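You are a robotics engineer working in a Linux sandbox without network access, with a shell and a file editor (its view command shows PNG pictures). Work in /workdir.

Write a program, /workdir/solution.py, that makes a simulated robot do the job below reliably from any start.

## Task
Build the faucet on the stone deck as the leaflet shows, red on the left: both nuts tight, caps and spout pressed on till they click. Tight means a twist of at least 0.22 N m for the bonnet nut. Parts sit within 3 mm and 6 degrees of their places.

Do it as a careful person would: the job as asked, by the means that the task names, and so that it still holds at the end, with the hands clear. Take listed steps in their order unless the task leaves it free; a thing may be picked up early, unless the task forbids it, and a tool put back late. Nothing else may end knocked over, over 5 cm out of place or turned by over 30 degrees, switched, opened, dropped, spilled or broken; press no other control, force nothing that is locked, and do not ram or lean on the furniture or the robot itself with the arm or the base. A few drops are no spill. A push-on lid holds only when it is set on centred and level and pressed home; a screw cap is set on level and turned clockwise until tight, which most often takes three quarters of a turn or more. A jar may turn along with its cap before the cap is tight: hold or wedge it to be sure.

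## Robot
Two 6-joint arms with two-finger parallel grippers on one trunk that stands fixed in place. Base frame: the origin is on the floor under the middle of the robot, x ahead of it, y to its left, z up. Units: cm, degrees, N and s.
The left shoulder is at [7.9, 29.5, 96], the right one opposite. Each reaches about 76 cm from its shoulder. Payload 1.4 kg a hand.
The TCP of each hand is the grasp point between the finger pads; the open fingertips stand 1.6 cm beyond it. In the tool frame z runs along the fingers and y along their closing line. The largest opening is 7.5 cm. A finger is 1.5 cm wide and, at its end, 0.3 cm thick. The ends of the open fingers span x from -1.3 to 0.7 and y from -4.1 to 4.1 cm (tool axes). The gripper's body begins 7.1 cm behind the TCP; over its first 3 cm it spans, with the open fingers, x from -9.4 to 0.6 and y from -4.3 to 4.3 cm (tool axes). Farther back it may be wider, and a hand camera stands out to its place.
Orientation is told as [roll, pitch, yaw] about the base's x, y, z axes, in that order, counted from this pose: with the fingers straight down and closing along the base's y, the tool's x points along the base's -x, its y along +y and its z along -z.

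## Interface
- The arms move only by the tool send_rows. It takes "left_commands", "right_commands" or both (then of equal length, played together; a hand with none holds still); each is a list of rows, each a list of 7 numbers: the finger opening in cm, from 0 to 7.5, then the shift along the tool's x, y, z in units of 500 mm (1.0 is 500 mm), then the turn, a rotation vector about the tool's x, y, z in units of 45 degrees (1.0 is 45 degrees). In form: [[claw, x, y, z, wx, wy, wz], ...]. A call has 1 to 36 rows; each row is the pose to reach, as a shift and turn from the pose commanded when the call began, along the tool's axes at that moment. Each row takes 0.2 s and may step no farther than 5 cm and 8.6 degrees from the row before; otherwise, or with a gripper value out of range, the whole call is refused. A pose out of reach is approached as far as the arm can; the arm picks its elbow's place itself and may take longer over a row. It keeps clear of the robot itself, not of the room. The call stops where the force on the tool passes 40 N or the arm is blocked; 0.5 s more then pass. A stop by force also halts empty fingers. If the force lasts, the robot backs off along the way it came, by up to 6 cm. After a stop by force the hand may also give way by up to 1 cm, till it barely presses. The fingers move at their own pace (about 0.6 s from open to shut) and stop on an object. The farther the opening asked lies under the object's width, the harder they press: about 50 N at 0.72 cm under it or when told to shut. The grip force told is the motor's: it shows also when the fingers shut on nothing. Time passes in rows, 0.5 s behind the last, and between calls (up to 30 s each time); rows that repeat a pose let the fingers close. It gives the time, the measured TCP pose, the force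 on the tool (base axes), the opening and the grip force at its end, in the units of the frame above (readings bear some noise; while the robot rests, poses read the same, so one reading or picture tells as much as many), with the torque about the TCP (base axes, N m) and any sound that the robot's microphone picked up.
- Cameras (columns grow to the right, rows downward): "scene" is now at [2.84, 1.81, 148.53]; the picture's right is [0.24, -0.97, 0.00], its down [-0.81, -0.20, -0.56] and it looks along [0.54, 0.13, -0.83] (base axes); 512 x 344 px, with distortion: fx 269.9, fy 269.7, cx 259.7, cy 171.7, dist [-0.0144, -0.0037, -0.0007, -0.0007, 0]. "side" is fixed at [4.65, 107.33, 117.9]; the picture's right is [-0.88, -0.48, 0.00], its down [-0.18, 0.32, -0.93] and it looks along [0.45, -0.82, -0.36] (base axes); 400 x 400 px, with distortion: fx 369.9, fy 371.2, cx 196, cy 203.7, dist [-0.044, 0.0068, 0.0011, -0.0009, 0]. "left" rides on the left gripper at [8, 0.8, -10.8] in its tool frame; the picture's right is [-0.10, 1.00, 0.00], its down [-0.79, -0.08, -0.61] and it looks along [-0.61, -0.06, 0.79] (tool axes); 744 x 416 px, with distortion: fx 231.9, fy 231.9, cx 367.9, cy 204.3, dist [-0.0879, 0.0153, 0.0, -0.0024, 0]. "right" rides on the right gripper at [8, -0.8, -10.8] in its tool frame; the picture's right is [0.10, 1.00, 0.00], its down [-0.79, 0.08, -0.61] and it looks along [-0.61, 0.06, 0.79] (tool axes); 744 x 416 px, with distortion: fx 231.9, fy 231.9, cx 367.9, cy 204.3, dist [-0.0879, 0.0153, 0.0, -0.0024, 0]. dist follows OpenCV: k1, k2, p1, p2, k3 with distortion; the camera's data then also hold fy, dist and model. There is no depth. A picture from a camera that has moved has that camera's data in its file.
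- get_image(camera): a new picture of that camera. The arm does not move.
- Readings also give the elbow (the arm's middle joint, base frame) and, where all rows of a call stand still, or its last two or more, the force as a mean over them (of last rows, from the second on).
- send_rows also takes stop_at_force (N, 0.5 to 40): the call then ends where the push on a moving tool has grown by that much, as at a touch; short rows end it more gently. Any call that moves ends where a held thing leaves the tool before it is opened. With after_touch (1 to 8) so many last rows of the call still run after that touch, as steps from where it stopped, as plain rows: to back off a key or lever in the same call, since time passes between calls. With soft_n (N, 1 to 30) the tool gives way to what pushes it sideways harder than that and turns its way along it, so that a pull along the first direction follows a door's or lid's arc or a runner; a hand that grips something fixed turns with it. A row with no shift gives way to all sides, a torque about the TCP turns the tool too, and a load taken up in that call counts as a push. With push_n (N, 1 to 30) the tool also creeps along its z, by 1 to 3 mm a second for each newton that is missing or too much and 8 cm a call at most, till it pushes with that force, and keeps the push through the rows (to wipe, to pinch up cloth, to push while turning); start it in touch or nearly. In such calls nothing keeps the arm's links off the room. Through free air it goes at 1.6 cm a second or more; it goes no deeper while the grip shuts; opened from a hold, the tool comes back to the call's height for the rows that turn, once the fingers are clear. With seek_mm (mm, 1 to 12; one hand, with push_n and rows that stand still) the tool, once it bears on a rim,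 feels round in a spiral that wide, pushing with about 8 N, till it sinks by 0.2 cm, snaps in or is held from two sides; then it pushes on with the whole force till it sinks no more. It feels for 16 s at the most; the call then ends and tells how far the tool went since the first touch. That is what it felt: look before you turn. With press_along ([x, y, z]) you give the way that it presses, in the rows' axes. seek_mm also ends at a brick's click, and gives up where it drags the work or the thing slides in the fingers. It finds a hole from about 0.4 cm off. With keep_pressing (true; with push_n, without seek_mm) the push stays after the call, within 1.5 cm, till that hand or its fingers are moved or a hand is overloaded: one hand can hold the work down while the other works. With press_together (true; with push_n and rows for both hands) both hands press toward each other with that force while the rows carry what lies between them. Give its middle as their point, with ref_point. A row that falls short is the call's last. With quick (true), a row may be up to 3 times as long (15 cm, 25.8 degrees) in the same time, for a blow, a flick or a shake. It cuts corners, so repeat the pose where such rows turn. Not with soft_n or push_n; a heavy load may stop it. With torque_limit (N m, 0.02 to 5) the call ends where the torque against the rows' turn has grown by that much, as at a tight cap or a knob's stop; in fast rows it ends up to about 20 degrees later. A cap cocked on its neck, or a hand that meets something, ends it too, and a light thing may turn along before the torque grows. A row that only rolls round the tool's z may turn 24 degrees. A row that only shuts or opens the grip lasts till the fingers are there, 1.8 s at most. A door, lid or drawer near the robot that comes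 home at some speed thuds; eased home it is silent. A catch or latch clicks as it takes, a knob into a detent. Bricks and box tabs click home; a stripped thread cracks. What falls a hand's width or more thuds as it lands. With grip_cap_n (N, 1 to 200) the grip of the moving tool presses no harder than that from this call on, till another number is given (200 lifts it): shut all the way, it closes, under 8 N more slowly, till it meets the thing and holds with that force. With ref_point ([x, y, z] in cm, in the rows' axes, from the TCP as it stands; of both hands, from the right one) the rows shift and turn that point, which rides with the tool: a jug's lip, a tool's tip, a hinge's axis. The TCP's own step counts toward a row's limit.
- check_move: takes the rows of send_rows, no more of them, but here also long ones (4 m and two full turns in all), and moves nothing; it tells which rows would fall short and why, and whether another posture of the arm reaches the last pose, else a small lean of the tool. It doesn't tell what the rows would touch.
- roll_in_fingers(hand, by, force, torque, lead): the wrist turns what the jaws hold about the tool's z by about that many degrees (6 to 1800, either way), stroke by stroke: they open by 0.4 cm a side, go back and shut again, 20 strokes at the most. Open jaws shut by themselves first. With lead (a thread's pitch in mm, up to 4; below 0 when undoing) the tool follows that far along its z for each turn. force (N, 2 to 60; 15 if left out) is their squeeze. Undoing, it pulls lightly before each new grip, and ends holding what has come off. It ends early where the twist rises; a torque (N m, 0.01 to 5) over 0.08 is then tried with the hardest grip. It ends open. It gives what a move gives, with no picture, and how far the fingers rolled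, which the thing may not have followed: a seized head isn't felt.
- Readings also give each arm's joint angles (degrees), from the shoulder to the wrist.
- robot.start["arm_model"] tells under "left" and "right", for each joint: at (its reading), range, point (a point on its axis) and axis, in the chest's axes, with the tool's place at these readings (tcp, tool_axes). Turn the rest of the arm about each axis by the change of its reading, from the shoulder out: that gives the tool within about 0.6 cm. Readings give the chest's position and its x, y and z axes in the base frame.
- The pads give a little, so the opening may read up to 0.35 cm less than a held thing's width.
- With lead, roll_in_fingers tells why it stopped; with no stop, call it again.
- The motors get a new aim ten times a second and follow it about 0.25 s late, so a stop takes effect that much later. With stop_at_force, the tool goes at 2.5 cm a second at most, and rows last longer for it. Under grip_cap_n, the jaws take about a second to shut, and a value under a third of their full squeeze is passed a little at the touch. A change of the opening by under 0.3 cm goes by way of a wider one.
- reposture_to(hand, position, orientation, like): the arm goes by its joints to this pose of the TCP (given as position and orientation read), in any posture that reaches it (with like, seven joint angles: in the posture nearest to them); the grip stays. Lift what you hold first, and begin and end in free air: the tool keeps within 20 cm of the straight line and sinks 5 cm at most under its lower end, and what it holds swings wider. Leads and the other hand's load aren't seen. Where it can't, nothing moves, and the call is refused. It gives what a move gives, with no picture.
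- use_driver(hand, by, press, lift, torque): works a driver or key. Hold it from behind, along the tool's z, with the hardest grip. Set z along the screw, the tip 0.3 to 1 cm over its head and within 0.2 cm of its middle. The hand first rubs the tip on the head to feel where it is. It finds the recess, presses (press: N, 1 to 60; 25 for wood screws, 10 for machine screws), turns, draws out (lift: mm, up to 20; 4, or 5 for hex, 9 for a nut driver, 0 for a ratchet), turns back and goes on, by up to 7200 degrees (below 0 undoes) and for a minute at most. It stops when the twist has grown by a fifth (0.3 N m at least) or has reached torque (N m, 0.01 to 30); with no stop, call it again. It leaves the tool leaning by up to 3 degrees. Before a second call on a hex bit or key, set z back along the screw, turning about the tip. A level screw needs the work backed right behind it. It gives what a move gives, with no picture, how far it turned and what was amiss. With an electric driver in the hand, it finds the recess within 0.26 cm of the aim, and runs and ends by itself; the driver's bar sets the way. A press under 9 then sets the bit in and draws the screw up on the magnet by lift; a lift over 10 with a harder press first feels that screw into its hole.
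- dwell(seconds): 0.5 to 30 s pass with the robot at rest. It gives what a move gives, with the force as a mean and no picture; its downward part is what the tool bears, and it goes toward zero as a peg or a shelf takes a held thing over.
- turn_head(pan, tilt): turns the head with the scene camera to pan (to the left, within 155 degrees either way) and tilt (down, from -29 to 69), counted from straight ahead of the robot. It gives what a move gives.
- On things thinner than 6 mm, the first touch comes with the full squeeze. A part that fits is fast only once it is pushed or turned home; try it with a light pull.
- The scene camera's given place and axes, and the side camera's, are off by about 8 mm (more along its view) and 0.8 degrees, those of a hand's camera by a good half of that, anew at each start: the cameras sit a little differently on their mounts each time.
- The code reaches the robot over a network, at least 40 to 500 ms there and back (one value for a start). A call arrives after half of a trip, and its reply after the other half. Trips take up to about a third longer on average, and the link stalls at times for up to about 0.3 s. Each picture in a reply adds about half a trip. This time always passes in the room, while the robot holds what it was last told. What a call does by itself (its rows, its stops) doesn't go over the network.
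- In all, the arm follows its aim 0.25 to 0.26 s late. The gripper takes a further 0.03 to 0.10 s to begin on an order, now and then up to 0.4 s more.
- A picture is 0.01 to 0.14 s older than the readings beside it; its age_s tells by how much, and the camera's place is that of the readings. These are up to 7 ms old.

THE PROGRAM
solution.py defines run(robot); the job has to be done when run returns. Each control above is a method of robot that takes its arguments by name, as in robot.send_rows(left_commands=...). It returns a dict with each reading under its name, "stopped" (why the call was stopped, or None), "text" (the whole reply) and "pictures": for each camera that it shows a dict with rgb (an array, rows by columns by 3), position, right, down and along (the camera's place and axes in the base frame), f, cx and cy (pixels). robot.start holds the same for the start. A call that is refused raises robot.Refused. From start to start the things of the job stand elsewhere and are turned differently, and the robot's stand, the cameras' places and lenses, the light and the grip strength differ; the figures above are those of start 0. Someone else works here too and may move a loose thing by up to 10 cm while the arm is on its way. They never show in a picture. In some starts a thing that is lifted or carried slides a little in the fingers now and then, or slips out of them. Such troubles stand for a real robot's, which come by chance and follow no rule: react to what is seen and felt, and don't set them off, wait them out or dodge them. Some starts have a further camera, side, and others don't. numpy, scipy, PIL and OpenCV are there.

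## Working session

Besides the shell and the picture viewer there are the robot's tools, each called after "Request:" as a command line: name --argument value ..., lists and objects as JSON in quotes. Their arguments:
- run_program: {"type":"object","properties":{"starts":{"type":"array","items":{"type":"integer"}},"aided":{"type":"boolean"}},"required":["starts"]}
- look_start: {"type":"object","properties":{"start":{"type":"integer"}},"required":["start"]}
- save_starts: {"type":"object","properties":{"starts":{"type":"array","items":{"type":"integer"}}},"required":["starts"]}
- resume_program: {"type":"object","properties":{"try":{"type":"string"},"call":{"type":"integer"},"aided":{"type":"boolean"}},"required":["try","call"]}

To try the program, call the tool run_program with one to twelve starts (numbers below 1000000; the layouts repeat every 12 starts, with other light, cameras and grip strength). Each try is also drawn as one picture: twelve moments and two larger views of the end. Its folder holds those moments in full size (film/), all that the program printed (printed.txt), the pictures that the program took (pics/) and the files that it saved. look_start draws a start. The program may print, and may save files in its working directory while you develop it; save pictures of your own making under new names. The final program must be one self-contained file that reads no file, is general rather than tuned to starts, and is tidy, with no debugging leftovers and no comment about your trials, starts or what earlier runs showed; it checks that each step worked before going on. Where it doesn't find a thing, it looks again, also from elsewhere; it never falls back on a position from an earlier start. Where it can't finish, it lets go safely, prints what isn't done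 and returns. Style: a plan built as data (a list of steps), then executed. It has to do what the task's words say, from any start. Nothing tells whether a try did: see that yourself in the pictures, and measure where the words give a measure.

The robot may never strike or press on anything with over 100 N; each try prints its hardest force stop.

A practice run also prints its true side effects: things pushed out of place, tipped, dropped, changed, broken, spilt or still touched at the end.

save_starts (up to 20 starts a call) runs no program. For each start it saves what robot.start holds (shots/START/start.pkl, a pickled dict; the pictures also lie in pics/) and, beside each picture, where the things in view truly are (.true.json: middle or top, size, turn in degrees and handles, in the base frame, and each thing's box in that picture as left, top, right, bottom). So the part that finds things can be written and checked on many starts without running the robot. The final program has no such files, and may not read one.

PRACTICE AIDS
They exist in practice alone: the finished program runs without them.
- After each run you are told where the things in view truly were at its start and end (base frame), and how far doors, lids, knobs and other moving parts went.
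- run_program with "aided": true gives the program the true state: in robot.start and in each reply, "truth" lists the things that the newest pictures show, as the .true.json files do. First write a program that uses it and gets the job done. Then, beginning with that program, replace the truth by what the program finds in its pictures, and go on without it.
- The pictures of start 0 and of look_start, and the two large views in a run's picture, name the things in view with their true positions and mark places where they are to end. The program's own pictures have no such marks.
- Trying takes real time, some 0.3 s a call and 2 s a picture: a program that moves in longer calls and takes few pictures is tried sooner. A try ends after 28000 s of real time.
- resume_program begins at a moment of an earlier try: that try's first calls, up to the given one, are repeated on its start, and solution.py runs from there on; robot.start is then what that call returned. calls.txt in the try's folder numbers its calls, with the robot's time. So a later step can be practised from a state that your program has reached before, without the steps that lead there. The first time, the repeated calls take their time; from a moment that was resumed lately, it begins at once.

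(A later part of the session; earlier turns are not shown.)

```bash
cd /workdir; ls; wc -l src/*.py; cat src/92_fitter.py
```

```text
__pycache__
dev
pics
runs
shots
solution.py
src
src_ctx3
src_ctx5
src_ctx8
start0
v
   118 src/10_geometry.py
   157 src/20_shapes.py
   162 src/30_things.py
   210 src/40_vision.py
   145 src/50_kinematics.py
    77 src/60_belief.py
   142 src/70_arm.py
   303 src/80_scene.py
   339 src/85_planning.py
   269 src/90_worker.py
   288 src/92_fitter.py
    55 src/99_plan.py
  2265 total


# ----------------------------------------------------------------------------------------------
# The fitter: the steps that the plan is made of.
# ----------------------------------------------------------------------------------------------

@dataclass(frozen=True)
class Seat:
    """How a part goes onto its post. Heights are those of its foot over the slab."""
    height: float
    entry: float  # here it is level with the top of what it goes onto
    mouth: float  # here the close fit begins
    force: float
    click_forces: tuple = ()  # if it has to click: what to go on with after the first force


CAP_SEAT = Seat(7.0, 7.72, 7.72, 5, (6, 12))
SEATS = {RED_CARTRIDGE: Seat(0.0, 2.1, 2.1, 9), BLUE_CARTRIDGE: Seat(0.0, 2.1, 2.1, 9), NUT: Seat(1.6, 7.72, 4.8, 6),
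         TALL_BASE: Seat(0.0, 7.72, 3.6, 7), HANDLE: Seat(4.8, 7.72, 7.72, 8), RED_CAP: CAP_SEAT, BLUE_CAP: CAP_SEAT,
         GASKET: Seat(0.0, 5.8, 5.8, 4), LOW_BASE: Seat(0.5, 5.8, 5.8, 6), ROD: Seat(0.0, 3.1, 3.1, 4),
         ROD_CAP: Seat(8.4, 9.4, 9.4, 3, (3, 8)), SPOUT: Seat(2.7, 5.8, 5.8, 8, (8, 14))}
CORES = RED_CARTRIDGE, BLUE_CARTRIDGE, ROD  # the parts that others are threaded onto
TIGHT, TIGHT_HEIGHT = 0.5, 1.2  # N m as read, with the wrist's friction in it; where a nut then sits
SQUARE = 3.0  # degrees
ROCKING = (0, 0), (3, 0), (1, 2.5), (1, -2.5), (-2, 0)  # degrees ahead and aside
SINKING = 0.022  # cm that the hand's reading sinks for each N that it presses
MOST_CARRIES = 7


class Fitter(Worker):
    def __init__(self, robot):
        super().__init__(robot)
        self.parts = {}  # by kind and post
        self.leg = None

    def part(self, kind, post):
        """The part that goes there. Of two alike, each goes to the post on its side."""
        if (kind, post) not in self.parts:
            deck = self.scene.pose(self.scene.deck)
            free = [thing for thing in self.scene.parts if thing.kind is kind and thing not in self.parts.values()]
            self.parts[kind, post] = max(self.scene.known(free), default=free[0],
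                                         key=lambda thing: POSTS[post][1] * deck[:3, 1] @ self.scene.foot(thing))
        return self.parts[kind, post]

    def stack(self, post):
        """The parts that are on the post."""
        return [thing for (_, its_post), thing in self.parts.items() if its_post == post and thing.fitted]

    def bearer(self, kind, post):
        """What such a part is fitted to: the cartridge or rod in the post, or else the deck."""
        return next((thing for thing in self.stack(post) if thing.kind in CORES and kind not in CORES), self.scene.deck)

    def on_axis(self, kind, post, height):
        """The pose of such a part at this height on the post, leaning as its bearer does."""
        deck, bearer = self.scene.pose(self.scene.deck), self.bearer(kind, post)
        if bearer is self.scene.deck:
            return deck @ on_post(post, height)
        core = self.scene.belief.poses[bearer]
        return deck @ frame(apply(core, Z * height), turn_onto(Z, core[:3, 2]))

    def on_deck(self, thing):
        """The height of the thing's foot over the slab, and how far it is turned from its proper way."""
        pose = inverse(self.scene.pose(self.scene.deck)) @ self.scene.pose(thing)
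        return pose[2, 3] - SLAB_TOP, wrap(heading(pose[:3, 0]), thing.kind.period) if thing.kind.period else 0.0

    def clicked(self, post):
        """Whether the last sound that was heard while a hand was at this post was that of clicking on."""
        back = inverse(self.scene.pose(self.scene.deck))
        sounds = sorted((sound for arm in self.arms.values() for sound in arm.sounds), key=lambda sound: sound[0])
        words = [word for _, place, word in sounds if post == min(POSTS, key=lambda at: norm(apply(back, place)[:2] - POSTS[at]))]
        return words[-1:] == ["snap"]

    def mount(self, thing, post, height, yaw, seated=None):
        """The part is on its post: at this height, or down on its seat."""
        scene, seated = self.scene, seated or SEATS[thing.kind].height
        drop, bearer = max(height - seated, 0) / 2, self.bearer(thing.kind, post)
        pose = inverse(scene.pose(bearer)) @ self.on_axis(thing.kind, post, seated + drop) @ upright(0, yaw)
        thing.holder, thing.rest, thing.on_stand = bearer, UPRIGHT, False
        scene.belief.assign(thing, scene.belief.fixed(pose), spread((0.04, 0.04, 0.12 + drop), (1, 1, 4)))

    def leave(self, arm, thing, post, height, yaw):
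        """Let go of a part on its post, and look how it sits."""
        self.mount(thing, post, height, yaw)
        self.withdraw(arm, thing)
        self.look(arm, self.scene.deck, *self.stack(post))

    def find_all(self):
        self.survey([self.scene.deck, *self.scene.parts])

    def search(self, thing, post):
        """Find a part whose place is unknown: first on its post or its stand, and round where it was last seen."""
        def may_be(pose):
            return norm((near - pose[:3, 3])[:2]) < 4 and not scene.distrust(kind, pose)

        def borne_out():
            if all(scene.match(shot, thing, scene.estimate(thing))[0].score > kind.faint for shot in shots):
                self.study(shots[0], [thing])
                self.unseen.add(thing)
                return True
            scene.forget(thing)

        scene, kind = self.scene, thing.kind
        if thing in scene.last_seen:
            near = scene.last_seen[thing]
            shots = self.look_round(near)
            for yaw in np.arange(0, kind.period or 1, 15) if may_be(self.on_axis(kind, post, SEATS[kind].height)) else ():
                self.mount(thing, post, SEATS[kind].height + 1, yaw)
                if borne_out():
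                    return
            if thing in scene.empty_stands and may_be(scene.empty_stands[thing]):
                thing.rest = frame(Z * kind.raised)
                scene.settle(thing, scene.empty_stands[thing])
                if borne_out():
                    thing.on_stand = True
                    del scene.empty_stands[thing]
                    return
            if scene.find([thing], shots, (near[:2] - 18, near[:2] + 18)):
                return
        self.survey([thing])

    def fit(self, kind, post):
        scene, seat, thing = self.scene, SEATS[kind], self.part(kind, post)
        for _ in range(MOST_CARRIES):
            if not scene.known([thing]):
                self.search(thing, post)
            if thing.fitted:
                return
            if not thing.holder:
                lowest = seat.height + kind.raised
                goal = self.on_axis(kind, post, lowest), seat.entry + 1 - lowest
                self.leg = plan_leg(scene, thing, scene.pose(thing), *goal)
                if not self.leg:
                    hook, slide = plan_drag(scene, thing, *goal) if kind.hollow and not thing.fallen else (None, None)
                    if not hook:
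                        (scene.give_up if thing.fallen else scene.forget)(thing)
                        raise Mishap(f"the {kind.name} is out of reach")
                    self.drag(thing, hook, slide)
                    continue
                self.pick_up(thing, self.leg.take)
            if self.leg.stop:
                self.set_down(thing.holder, self.leg.put, self.leg.stop.put.pose, self.leg.stop.rest)
            else:
                (self.slip_on if kind is SPOUT else self.insert)(thing.holder, self.leg.put, post)
        raise Mishap(f"the {kind.name} does not get to its place")

    def insert(self, arm, hold, post):
        def hand(height):
            return self.hand_for(arm, hold, self.on_axis(thing.kind, post, height))

        def miss(height):
            return lambda: self.on_axis(thing.kind, post, height)[:3, 3] - scene.foot(thing)

        def stuck():
            return self.on_deck(thing)[0] + SINKING * seat.force > seat.mouth - 0.35 and not self.clicked(post)

        scene, thing = self.scene, self.held(arm)
        seat, watched = SEATS[thing.kind], (scene.deck, *self.stack(post), thing)
        self.travel(arm, within_reach(arm.side, hand(seat.entry + 3.5), 1.5))
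        self.look(arm, *watched)
        self.move(arm, hand(seat.entry + 1.4), 1.0)
        self.look(arm, *watched)
        self.creep(arm, miss(seat.entry), Z, (0.9, 0.6, 0.35))
        self.look(arm, *watched)
        self.creep(arm, miss(seat.mouth), Z, np.arange(0.2, seat.entry - seat.mouth + 0.21, 0.7)[::-1])
        arm.press(seat.force, 6 + round((seat.mouth - seat.height) * 3.5))
        if stuck():
            arm.press(max(seat.force, 8), 5, seek_mm=4)
        self.checked(arm, stuck() and f"the {thing.kind.name} does not go on")
        height, yaw = self.on_deck(thing)
        self.click(arm, seat, post, hand(seat.height))
        self.leave(arm, thing, post, height + SINKING * seat.force, yaw)

    def slip_on(self, arm, hold, post):
        """For a part that is held so high that the hand sees neither its foot nor the post: the other hand watches.
        Pressing would tilt it in the fingers, so once it is well on the post it is left to slide down."""
        def hand(height):
            return self.hand_for(arm, hold, self.on_axis(thing.kind, post, height))

        def lower(by):
            self.checked(arm, arm.align(within_reach(arm.side, hand(self.on_deck(thing)[0]), 0.7), scene.foot(thing), -by))

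        scene, thing, watcher = self.scene, self.held(arm), self.arms[OTHER[arm.side]]
        entry, watched = SEATS[thing.kind].entry, (scene.deck, *self.stack(post), thing)
        self.travel(arm, within_reach(arm.side, hand(entry + 4), 1.5))
        self.look(arm, *watched)
        for over in (2.6, 2.0):
            lower(max(self.on_deck(thing)[0] - entry - over, 0))
        self.out.add(watcher.side)
        watcher.claw, sights = FULLY_OPEN, apply(self.on_axis(thing.kind, post, entry), np.outer((0.7, 0.2, 9), Z))
        shunned = joined([(thing.shape.moved(scene.pose(thing)) + arm.shape()).moved(frame(Z * -drop)) for drop in (0, 5, 10)])
        for lookout in plan_watch(scene.solids([thing]) + arm.shape(), shunned, watcher.side, sights):
            self.travel(watcher, lookout)
            self.look(watcher, *watched)
        to_go = self.on_deck(thing)[0] - entry + 2.6
        for _ in range(18):
            height, yaw = self.on_deck(thing)
            if height < entry - 1.3:
                return self.leave(arm, thing, post, height, yaw)
            if to_go < 0:
                break
            astray = norm(scene.foot(thing) - self.on_axis(thing.kind, post, height)[:3, 3]) > 0.15
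            step = 0.05 if astray and entry + 0.1 < height < entry + 0.8 else 0.4
            lower(step)
            to_go -= step
            self.look(watcher, *watched)
        raise Mishap(f"the {thing.kind.name} does not go on")

    def click(self, arm, seat, post, proper):
        """Press till it clicks. That takes the part in line with its post, but the joints give way under the load:
        so the hand is brought back to its proper pose, and rocked about it."""
        pivot = self.scene.pose(self.scene.deck) @ on_post(post, seat.height)
        for force, (ahead, aside) in itertools.product(seat.click_forces, ROCKING):
            if not self.clicked(post):
                rocked = swung(proper, turn(turn(Z * hand_yaw(proper)) @ (aside, ahead, 0)), pivot[:3, 3])
                arm.align(rocked, pivot[:3, 3], 0.0, 5, **arm.downward(force))

    def regrip(self, thing, angle=0.0):
        """Bring a hand round a part on its post. Gives the arm, and how much of this turn it can make."""
        hold, stroke = plan_stroke(self.scene, thing, angle)
        if not hold:
            raise Mishap(f"the {thing.kind.name} is out of reach")
        return self.approach(thing, hold), stroke

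    def press_home(self, kind, post):
        """Unless a part has clicked, or is seen to be down on its seat, press it again."""
        def home(play):
            return self.clicked(post) if seat.click_forces else self.on_deck(thing)[0] < seat.height + play

        self.fit(kind, post)
        seat, thing = SEATS[kind], self.part(kind, post)
        if home(0.25) and (seat.click_forces or thing not in self.unseen):
            return
        arm, _ = self.regrip(thing)
        self.shut(arm, thing)
        proper = arm.hand().pose
        arm.press(seat.force if seat.click_forces else 14, 8)
        self.click(arm, seat, post, proper)
        self.leave(arm, thing, post, *self.on_deck(thing))
        if not home(0.4):
            raise Mishap(f"the {kind.name} does not go home")

    def swing(self, arm, pose, angle, **options):
        """Turn the hand round the axis of this pose, till it is that far from where its hold has it."""
        hold = self.holds[arm]
        now = wrap(hand_yaw(arm.hand().pose) - hand_yaw(hold.hand(pose)))
        angles = np.linspace(now, angle, math.ceil(abs(angle - now) / 8) + 2)[1:]
        return arm.follow([arm.joints_for(hold.hand(pose @ upright(0, a))) for a in angles], **options)

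    def tighten(self, kind, post):
        def twist():
            return (arm.torque + cross(arm.hand().pose[:3, 3] - pose[:3, 3], arm.force) / 100)[2]

        self.fit(kind, post)
        nut = self.part(kind, post)
        (arm, stroke), pose = self.regrip(nut, -360), self.scene.pose(nut)
        for _ in range(round(1800 / -stroke)):
            self.shut(arm, nut)
            stopped = self.swing(arm, pose, stroke, torque_limit=0.15)
            for _ in range(5 * bool(stopped)):
                if twist() < TIGHT:
                    arm.nudge(0 * Z, -4 * Z, pose[:3, 3], rest=2)
            if twist() >= TIGHT:
                self.mount(nut, post, TIGHT_HEIGHT, 0.0, TIGHT_HEIGHT)
                return self.withdraw(arm, nut)
            arm.grip(self.holds[arm].grip.opening)
            arm.find_aim()
            pose = shifted(pose, Z * stroke / 3600)
            self.checked(arm, self.swing(arm, pose, 0.0))
        raise Mishap("the nut does not get tight")

    def square(self, kind, post):
        """Turn a part on its post till it points the proper way. One that clicks is lifted, lest it lock on the way."""
        self.fit(kind, post)
        thing, lift = self.part(kind, post), Z * 1.3 * bool(SEATS[kind].click_forces)
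        for _ in range(5):
            if abs(self.on_deck(thing)[1]) < SQUARE + 1.5 * (kind is SPOUT and self.clicked(post)):
                return
            arm, stroke = self.regrip(thing, -self.on_deck(thing)[1])
            self.shut(arm, thing)
            (height, yaw), before = self.on_deck(thing), hand_yaw(arm.hand().pose)
            arm.nudge(lift, rows=3)
            self.swing(arm, shifted(self.scene.pose(thing), lift), stroke, torque_limit=0.5)
            self.leave(arm, thing, post, height, yaw + hand_yaw(arm.hand().pose) - before)
        raise Mishap(f"the {kind.name} does not turn into line")

    def inspect(self):
        for shot in self.look_round(self.scene.foot(self.scene.deck)):
            self.study(shot, self.parts.values())
```

```bash
cd /workdir; cat src/90_worker.py src/99_plan.py
```

```text
# ----------------------------------------------------------------------------------------------
# The worker: moving about, looking, taking things and letting them go.
# ----------------------------------------------------------------------------------------------

PARKED = {side: polar(side, -50 * MIRROR[side], 28, 101, 12) for side in SIDES}
# For each round of looking about: the head's turn, and each hand's lookouts as bearing, radius and lean.
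ROUNDS = ((0, {"left": ((25, 36, 10), (-5, 44, 15), (-30, 36, 5)), "right": ((-15, 36, 10), (15, 44, 15), (40, 40, 5))}),
          (20, {"left": ((20, 52, 25), (0, 55, 30), (-18, 52, 25)), "right": ((-10, 50, 25), (15, 55, 30), (35, 55, 30))}),
          (-25, {"left": ((55, 34, 0), (5, 28, 0), (-45, 32, 0)), "right": ((-35, 32, 0), (0, 28, 0), (45, 30, 0))}))
SHOVED = spread((0.7, 0.7, 0.05), (1, 1, 8))


class Worker:
    def __init__(self, robot):
        self.robot, self.scene = robot, Scene()
        self.arms = {side: Arm(robot, self.scene.belief, side) for side in SIDES}
        self.out = set(SIDES)  # the arms that are not parked
        self.holds = {}  # how each arm has its fingers round a thing
        self.origins = {}  # where each thing was last picked up
        self.unseen = set()  # the things that were not where the last picture should have shown them
        self.head = robot.start["head pan, tilt"]

    def held(self, arm):
        return next((thing for thing in self.scene.parts if thing.holder is arm), None)

    def checked(self, arm, stopped):
        """Make sure that a move went through, and that what the hand held is still in it."""
        thing = self.held(arm)
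        if thing and arm.gap < 0.15 + (self.holds[arm].grip.width - 0.6) * bool(stopped):
            self.scene.forget(thing)
            raise Mishap(f"the {thing.kind.name} slipped out of the fingers")
        if stopped:
            raise Mishap(stopped)

    def move(self, arm, goal, pace=2.5):
        self.checked(arm, arm.glide(goal, pace))

    def body(self, arm):
        """Balls that fill the hand and what it holds."""
        thing = self.held(arm)
        if not thing:
            return hand_balls(arm.side, round(arm.gap, 1), arm.claw)
        skin = apply(self.scene.belief.poses[thing], thing.shape.skin)
        return np.vstack([np.c_[skin, np.full(len(skin), 0.1)], hand_balls(arm.side, round(arm.gap, 1))])

    def obstacles(self, arm):
        return self.scene.solids([self.held(arm)]) + self.arms[OTHER[arm.side]].shape()

    def travel(self, arm, goal):
        arm.find_aim()
        stops = plan_way(self.obstacles(arm), arm.side, arm.hand().pose, goal, self.body(arm))
        if stops is None:
            raise Mishap(f"the {arm.side} hand has no clear way")
        for stop in stops:
            self.move(arm, stop, 3.5 if self.held(arm) else 4.5)

    def creep(self, arm, miss, way, backs):
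        """Close in on a goal, coming against this way. miss tells the shift that is still to go."""
        for back in backs:
            self.checked(arm, arm.nudge(miss() + back * way, rows=2))
        for _ in range(3):
            if norm(cross(miss(), way)) > 0.1:
                self.checked(arm, arm.nudge(miss() + backs[-1] * way, rows=2))

    def park(self, *sides):
        for side in SIDES:
            if side in sides and side in self.out:
                self.travel(self.arms[side], PARKED[side])
                self.out.remove(side)

    def employ(self, side):
        """That arm, with the other out of its way."""
        self.park(OTHER[side])
        self.out.add(side)
        return self.arms[side]

    def upset(self, thing):
        """How the thing may have shifted unseen."""
        if isinstance(thing.holder, Arm):
            held = self.scene.belief.poses[thing]
            about_pads = carry(frame(PAD - held[:3, 3]))
            return about_pads @ spread((0.4, 0.02, 0.4), (0.3, 8, 0.3)) @ about_pads.T + spread((0, 0, 0.3), 0, held[:3, :3])
        if thing is self.scene.deck:
            return spread((0.5, 0.5, 0.01), (0.05, 0.05, 1.5))
        if thing.fitted:
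            return spread(0, (0, 0, 12)) if thing.kind.period else None
        return SHOVED

    def study(self, shot, things):
        for thing in self.scene.known(things):
            near = norm(self.scene.foot(thing) - shot.view.eye) < 35
            seen = self.scene.observe(shot, thing, self.upset(thing) if near else None)
            if seen is not None:
                (self.unseen.discard if seen else self.unseen.add)(thing)

    def look(self, arm, *things):
        """Take a picture from the hand, and mend from it what is believed of these things."""
        shot = Shot(arm.look(), arm, arm.q, arm.gap)
        self.study(shot, things)
        return shot

    def look_out(self, arm, bearing, radius, lean, height=98):
        arm.claw, obstacles = FULLY_OPEN, self.scene.solids()
        lookouts = [within_reach(arm.side, polar(arm.side, bearing, radius, height + rise, lean)) for rise in (0, 3, 6, 9)]
        room = clearances(obstacles, arm.side, lookouts, self.body(arm))[0].min(1)
        self.travel(arm, lookouts[np.minimum(room, 3).argmax()])
        shot = self.look(arm)
        self.scene.calibrate(shot)
        return shot

    def look_round(self, point):
        """Two shots of the surroundings of a point."""
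        side = min(SIDES, key=lambda side: norm(point - SHOULDER[side]) - 8 * (side in self.out))
        arm, radius = self.employ(side), np.clip(norm((point - SHOULDER[side])[:2]) - 8, 28, 55)
        shots = [self.look_out(arm, heading(outward(side, point)) + aside, radius, max(0, 1.5 * (radius - 36)), 94)
                 for aside in (-8, 8)]
        for shot in shots:
            self.study(shot, [self.scene.deck, *self.scene.trays])
        return shots

    def look_from_head(self, pan):
        self.park(*SIDES)
        self.robot.turn_head(pan=self.head[0] + pan, tilt=self.head[1])
        shot = Shot(View(self.robot.get_image(camera="scene")["pictures"]["scene"]))
        belief, pose = self.scene.belief, shot.view.pose
        belief.assign("head", belief.fixed(pose), spread((0.7, 0.7, 1.2), 0.7, pose[:3, :3]))
        return shot

    def survey(self, things):
        """Look over the whole bench, from ever new places, till these things are found.
        As one part may have been taken for another, each further round judges the untouched ones anew."""
        scene, earlier = self.scene, []
        for pan, lookouts in ROUNDS:
            fresh = [self.look_out(self.employ(side), *lookout) for side in SIDES for lookout in lookouts[side]]
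            shots = [self.look_from_head(pan), *fresh, *earlier]
            for shot, thing in itertools.product(shots, scene.known([scene.deck, *scene.trays])):
                scene.observe(shot, thing)
            for thing in scene.known(scene.parts + scene.rings) if earlier else ():
                if thing.on_stand:
                    del scene.belief.poses[thing]
            if scene.find([scene.deck], shots):
                scene.find(scene.trays, shots)
                scene.find(scene.parts + scene.rings, shots)
            if scene.known(things) == things:
                return
            earlier = fresh
        raise Mishap("cannot find the " + ", ".join(thing.kind.name for thing in things if not scene.known([thing])))

    def confirm(self, arm, thing, *others):
        """Look whether the thing is still where the hand is heading."""
        before = self.scene.foot(thing)
        self.unseen.discard(thing)
        self.look(arm, *others, thing)
        if thing in self.unseen and not thing.fitted:
            self.scene.give_up(thing)
            raise Mishap(f"the {thing.kind.name} is not where it was")
        if norm(self.scene.foot(thing) - before) > 1.5:
            raise Mishap(f"the {thing.kind.name} has moved")

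    def neighbours(self, thing):
        scene = self.scene
        return [other for other in scene.known()
                if other is not thing and (other.kind.large or norm(scene.foot(other) - scene.foot(thing)) < 14)]

    def approach(self, thing, hold):
        """Bring the open hand round the thing."""
        def goal(back=0.0):
            return hold.hand(scene.pose(thing), back)

        scene, arm = self.scene, self.employ(hold.side)
        arm.claw = hold.grip.opening
        self.travel(arm, within_reach(arm.side, goal(hold.clear(thing, scene.pose(thing)) + 2.5), 1.5))
        self.holds[arm] = hold
        self.confirm(arm, thing, *self.neighbours(thing))
        self.move(arm, goal(2.0))
        self.confirm(arm, thing)
        self.creep(arm, lambda: (goal() - arm.hand().pose)[:3, 3], hold.way(goal()), (1.2, 0.6, 0.25, 0.0))
        tips = apply(goal(), FINGER_END)
        if tips[2] < scene.floor(tips) + 0.2:
            arm.press(2, 4)
        return arm

    def shut(self, arm, thing):
        arm.grip(0.0, grip_cap_n=thing.kind.squeeze)
        if not -0.55 < arm.gap - self.holds[arm].grip.width < 0.3 or arm.gap < 0.15:
            if thing in self.unseen or not thing.fitted:
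                self.scene.give_up(thing)
            raise Mishap(f"the fingers missed the {thing.kind.name}")

    def pick_up(self, thing, hold):
        scene, arm = self.scene, self.approach(thing, hold)
        self.shut(arm, thing)
        self.origins[thing], lift = scene.pose(thing), 4 + thing.kind.sunk * thing.on_stand
        if thing.on_stand and thing.kind.has_stand:
            scene.empty_stands[thing] = scene.pose(thing)
        thing.on_stand = False
        scene.pinch(thing, arm, apply(hold.hand(np.eye(4)), PAD))
        self.move(arm, within_reach(arm.side, shifted(arm.hand().pose, Z * lift), 1.0), 2.0)
        self.look(arm, thing)

    def withdraw(self, arm, thing):
        """Ease off, as fingers that open under a load spring; then open them and draw them clear of the thing."""
        arm.find_aim()
        hold, hand = self.holds.pop(arm), arm.hand().pose
        arm.grip(hold.grip.opening)
        for back in (2.0, hold.clear(thing, self.scene.pose(thing)) + 1.0):
            self.move(arm, within_reach(arm.side, shifted(hand, hold.way(hand) * back), 1.0))

    def hand_for(self, arm, hold, target):
        """The hand's pose that brings what it holds to the target, spun about the target's axis as the hold has it."""
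        thing = self.held(arm)
        hand = inverse(self.scene.belief.poses[thing])
        spin = wrap(heading(hold.hand(np.eye(4))[:3, 1]) - heading(hand[:3, 1]))
        if thing.kind.period and abs(wrap(spin, thing.kind.period)) < 6:
            spin -= wrap(spin, thing.kind.period)
        self.holds[arm] = replace(self.holds[arm], head_on=hold.head_on)
        return target @ upright(0, spin) @ hand

    def set_down(self, arm, hold, pose, rest):
        """Let go of the held thing in this pose. Unless it then stands as it was put, it has to be found again."""
        thing, scene = self.held(arm), self.scene
        self.travel(arm, within_reach(arm.side, self.hand_for(arm, hold, shifted(pose, Z * 3.5)), 1.5))
        self.look(arm, scene.deck, thing)
        self.move(arm, self.hand_for(arm, hold, shifted(pose, Z * 0.6)), 1.5)
        arm.press(3, 6)
        thing.rest = rest
        scene.settle(thing, scene.pose(thing))
        self.withdraw(arm, thing)
        if pose[2, 2] < 0.99:
            scene.forget(thing)

    def drag(self, thing, hook, slide):
        """Slide a hollow thing along with the fingertips in its top."""
        def goal(over=0.0):
            return hook.hand(scene.foot(thing) + Z * (thing.kind.height + over))

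        scene, arm = self.scene, self.employ(hook.side)
        arm.claw = 0.0
        self.travel(arm, within_reach(arm.side, goal(5), 1.5))
        self.confirm(arm, thing, *self.neighbours(thing))
        self.move(arm, within_reach(arm.side, goal(2), 0.9), 1.0)
        self.confirm(arm, thing)
        self.creep(arm, lambda: (goal() - arm.hand().pose)[:3, 3], Z, (1.2, 0.7, 0.35))
        arm.press(2, 5)
        before = arm.hand().pose
        arm.nudge(slide, rows=min(36, math.ceil(norm(slide) / 0.4)), **arm.downward(2))
        scene.settle(thing, shifted(scene.pose(thing), (arm.hand().pose - before)[:3, 3]))
        scene.forget(thing)
        arm.find_aim()
        self.move(arm, within_reach(arm.side, shifted(arm.hand().pose, Z * 3), 1.0), 1.0)

    def recover(self):
        """After a mishap: lift what is still held, and draw empty hands clear."""
        for arm, hold in list(self.holds.items()):
            arm.find_aim()
            hand = arm.hand().pose
            if not self.held(arm):
                arm.grip(self.holds.pop(arm).grip.opening)
            arm.glide(within_reach(arm.side, shifted(hand, (Z if self.held(arm) else hold.way(hand)) * 6), 1.5), 2.0)

    def stand_clear(self):
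        """Put back what is still held, and park the arms."""
        for arm in self.arms.values():
            thing = self.held(arm)
            if thing:
                self.set_down(arm, self.holds[arm], self.origins[thing], thing.rest)
        self.park(*SIDES)


# ----------------------------------------------------------------------------------------------
# The plan, in the leaflet's order. A step that finds its work done only checks it.
# ----------------------------------------------------------------------------------------------

def steps(actions, *parts):
    return [(action, kind, post) for kind, post in parts for action in actions.split()]


def pair(hot, cold=None):
    return (hot, "hot"), (cold or hot, "cold")


PLAN = [
    ("find_all",),
    *steps("fit press_home", *pair(RED_CARTRIDGE, BLUE_CARTRIDGE)),
    *steps("fit press_home tighten", *pair(NUT)),
    *steps("fit press_home", *pair(TALL_BASE)),
    *steps("fit press_home square", *pair(HANDLE)),
    *steps("fit press_home", *pair(RED_CAP, BLUE_CAP)),
    *steps("fit press_home", (GASKET, "shank"), (LOW_BASE, "shank"), (ROD, "guide"), (ROD_CAP, "guide")),
    *steps("fit square press_home", (SPOUT, "shank")),
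    ("inspect",),
    *steps("square", *pair(HANDLE), (SPOUT, "shank")),
    *steps("press_home", *pair(RED_CAP, BLUE_CAP), (ROD_CAP, "guide"), (SPOUT, "shank")),
]
TRIES = 7


def describe(step):
    return " ".join(getattr(word, "name", word) for word in step)


def carry_out(fitter, step):
    """Tells whether the step was done."""
    for attempt in range(TRIES):
        try:
            if attempt:
                fitter.recover()
            getattr(fitter, step[0])(*step[1:])
            return True
        except (Mishap, fitter.robot.Refused) as mishap:
            print(f"{describe(step)}: {mishap}")
    return False


def run(robot):
    fitter = Fitter(robot)
    left = list(itertools.dropwhile(lambda step: carry_out(fitter, step), PLAN))
    if left:
        with contextlib.suppress(Mishap, robot.Refused):
            fitter.recover()
    carry_out(fitter, ("stand_clear",))
    print("Not done: " + "; ".join(map(describe, left)) if left else "The faucet is built.")
```

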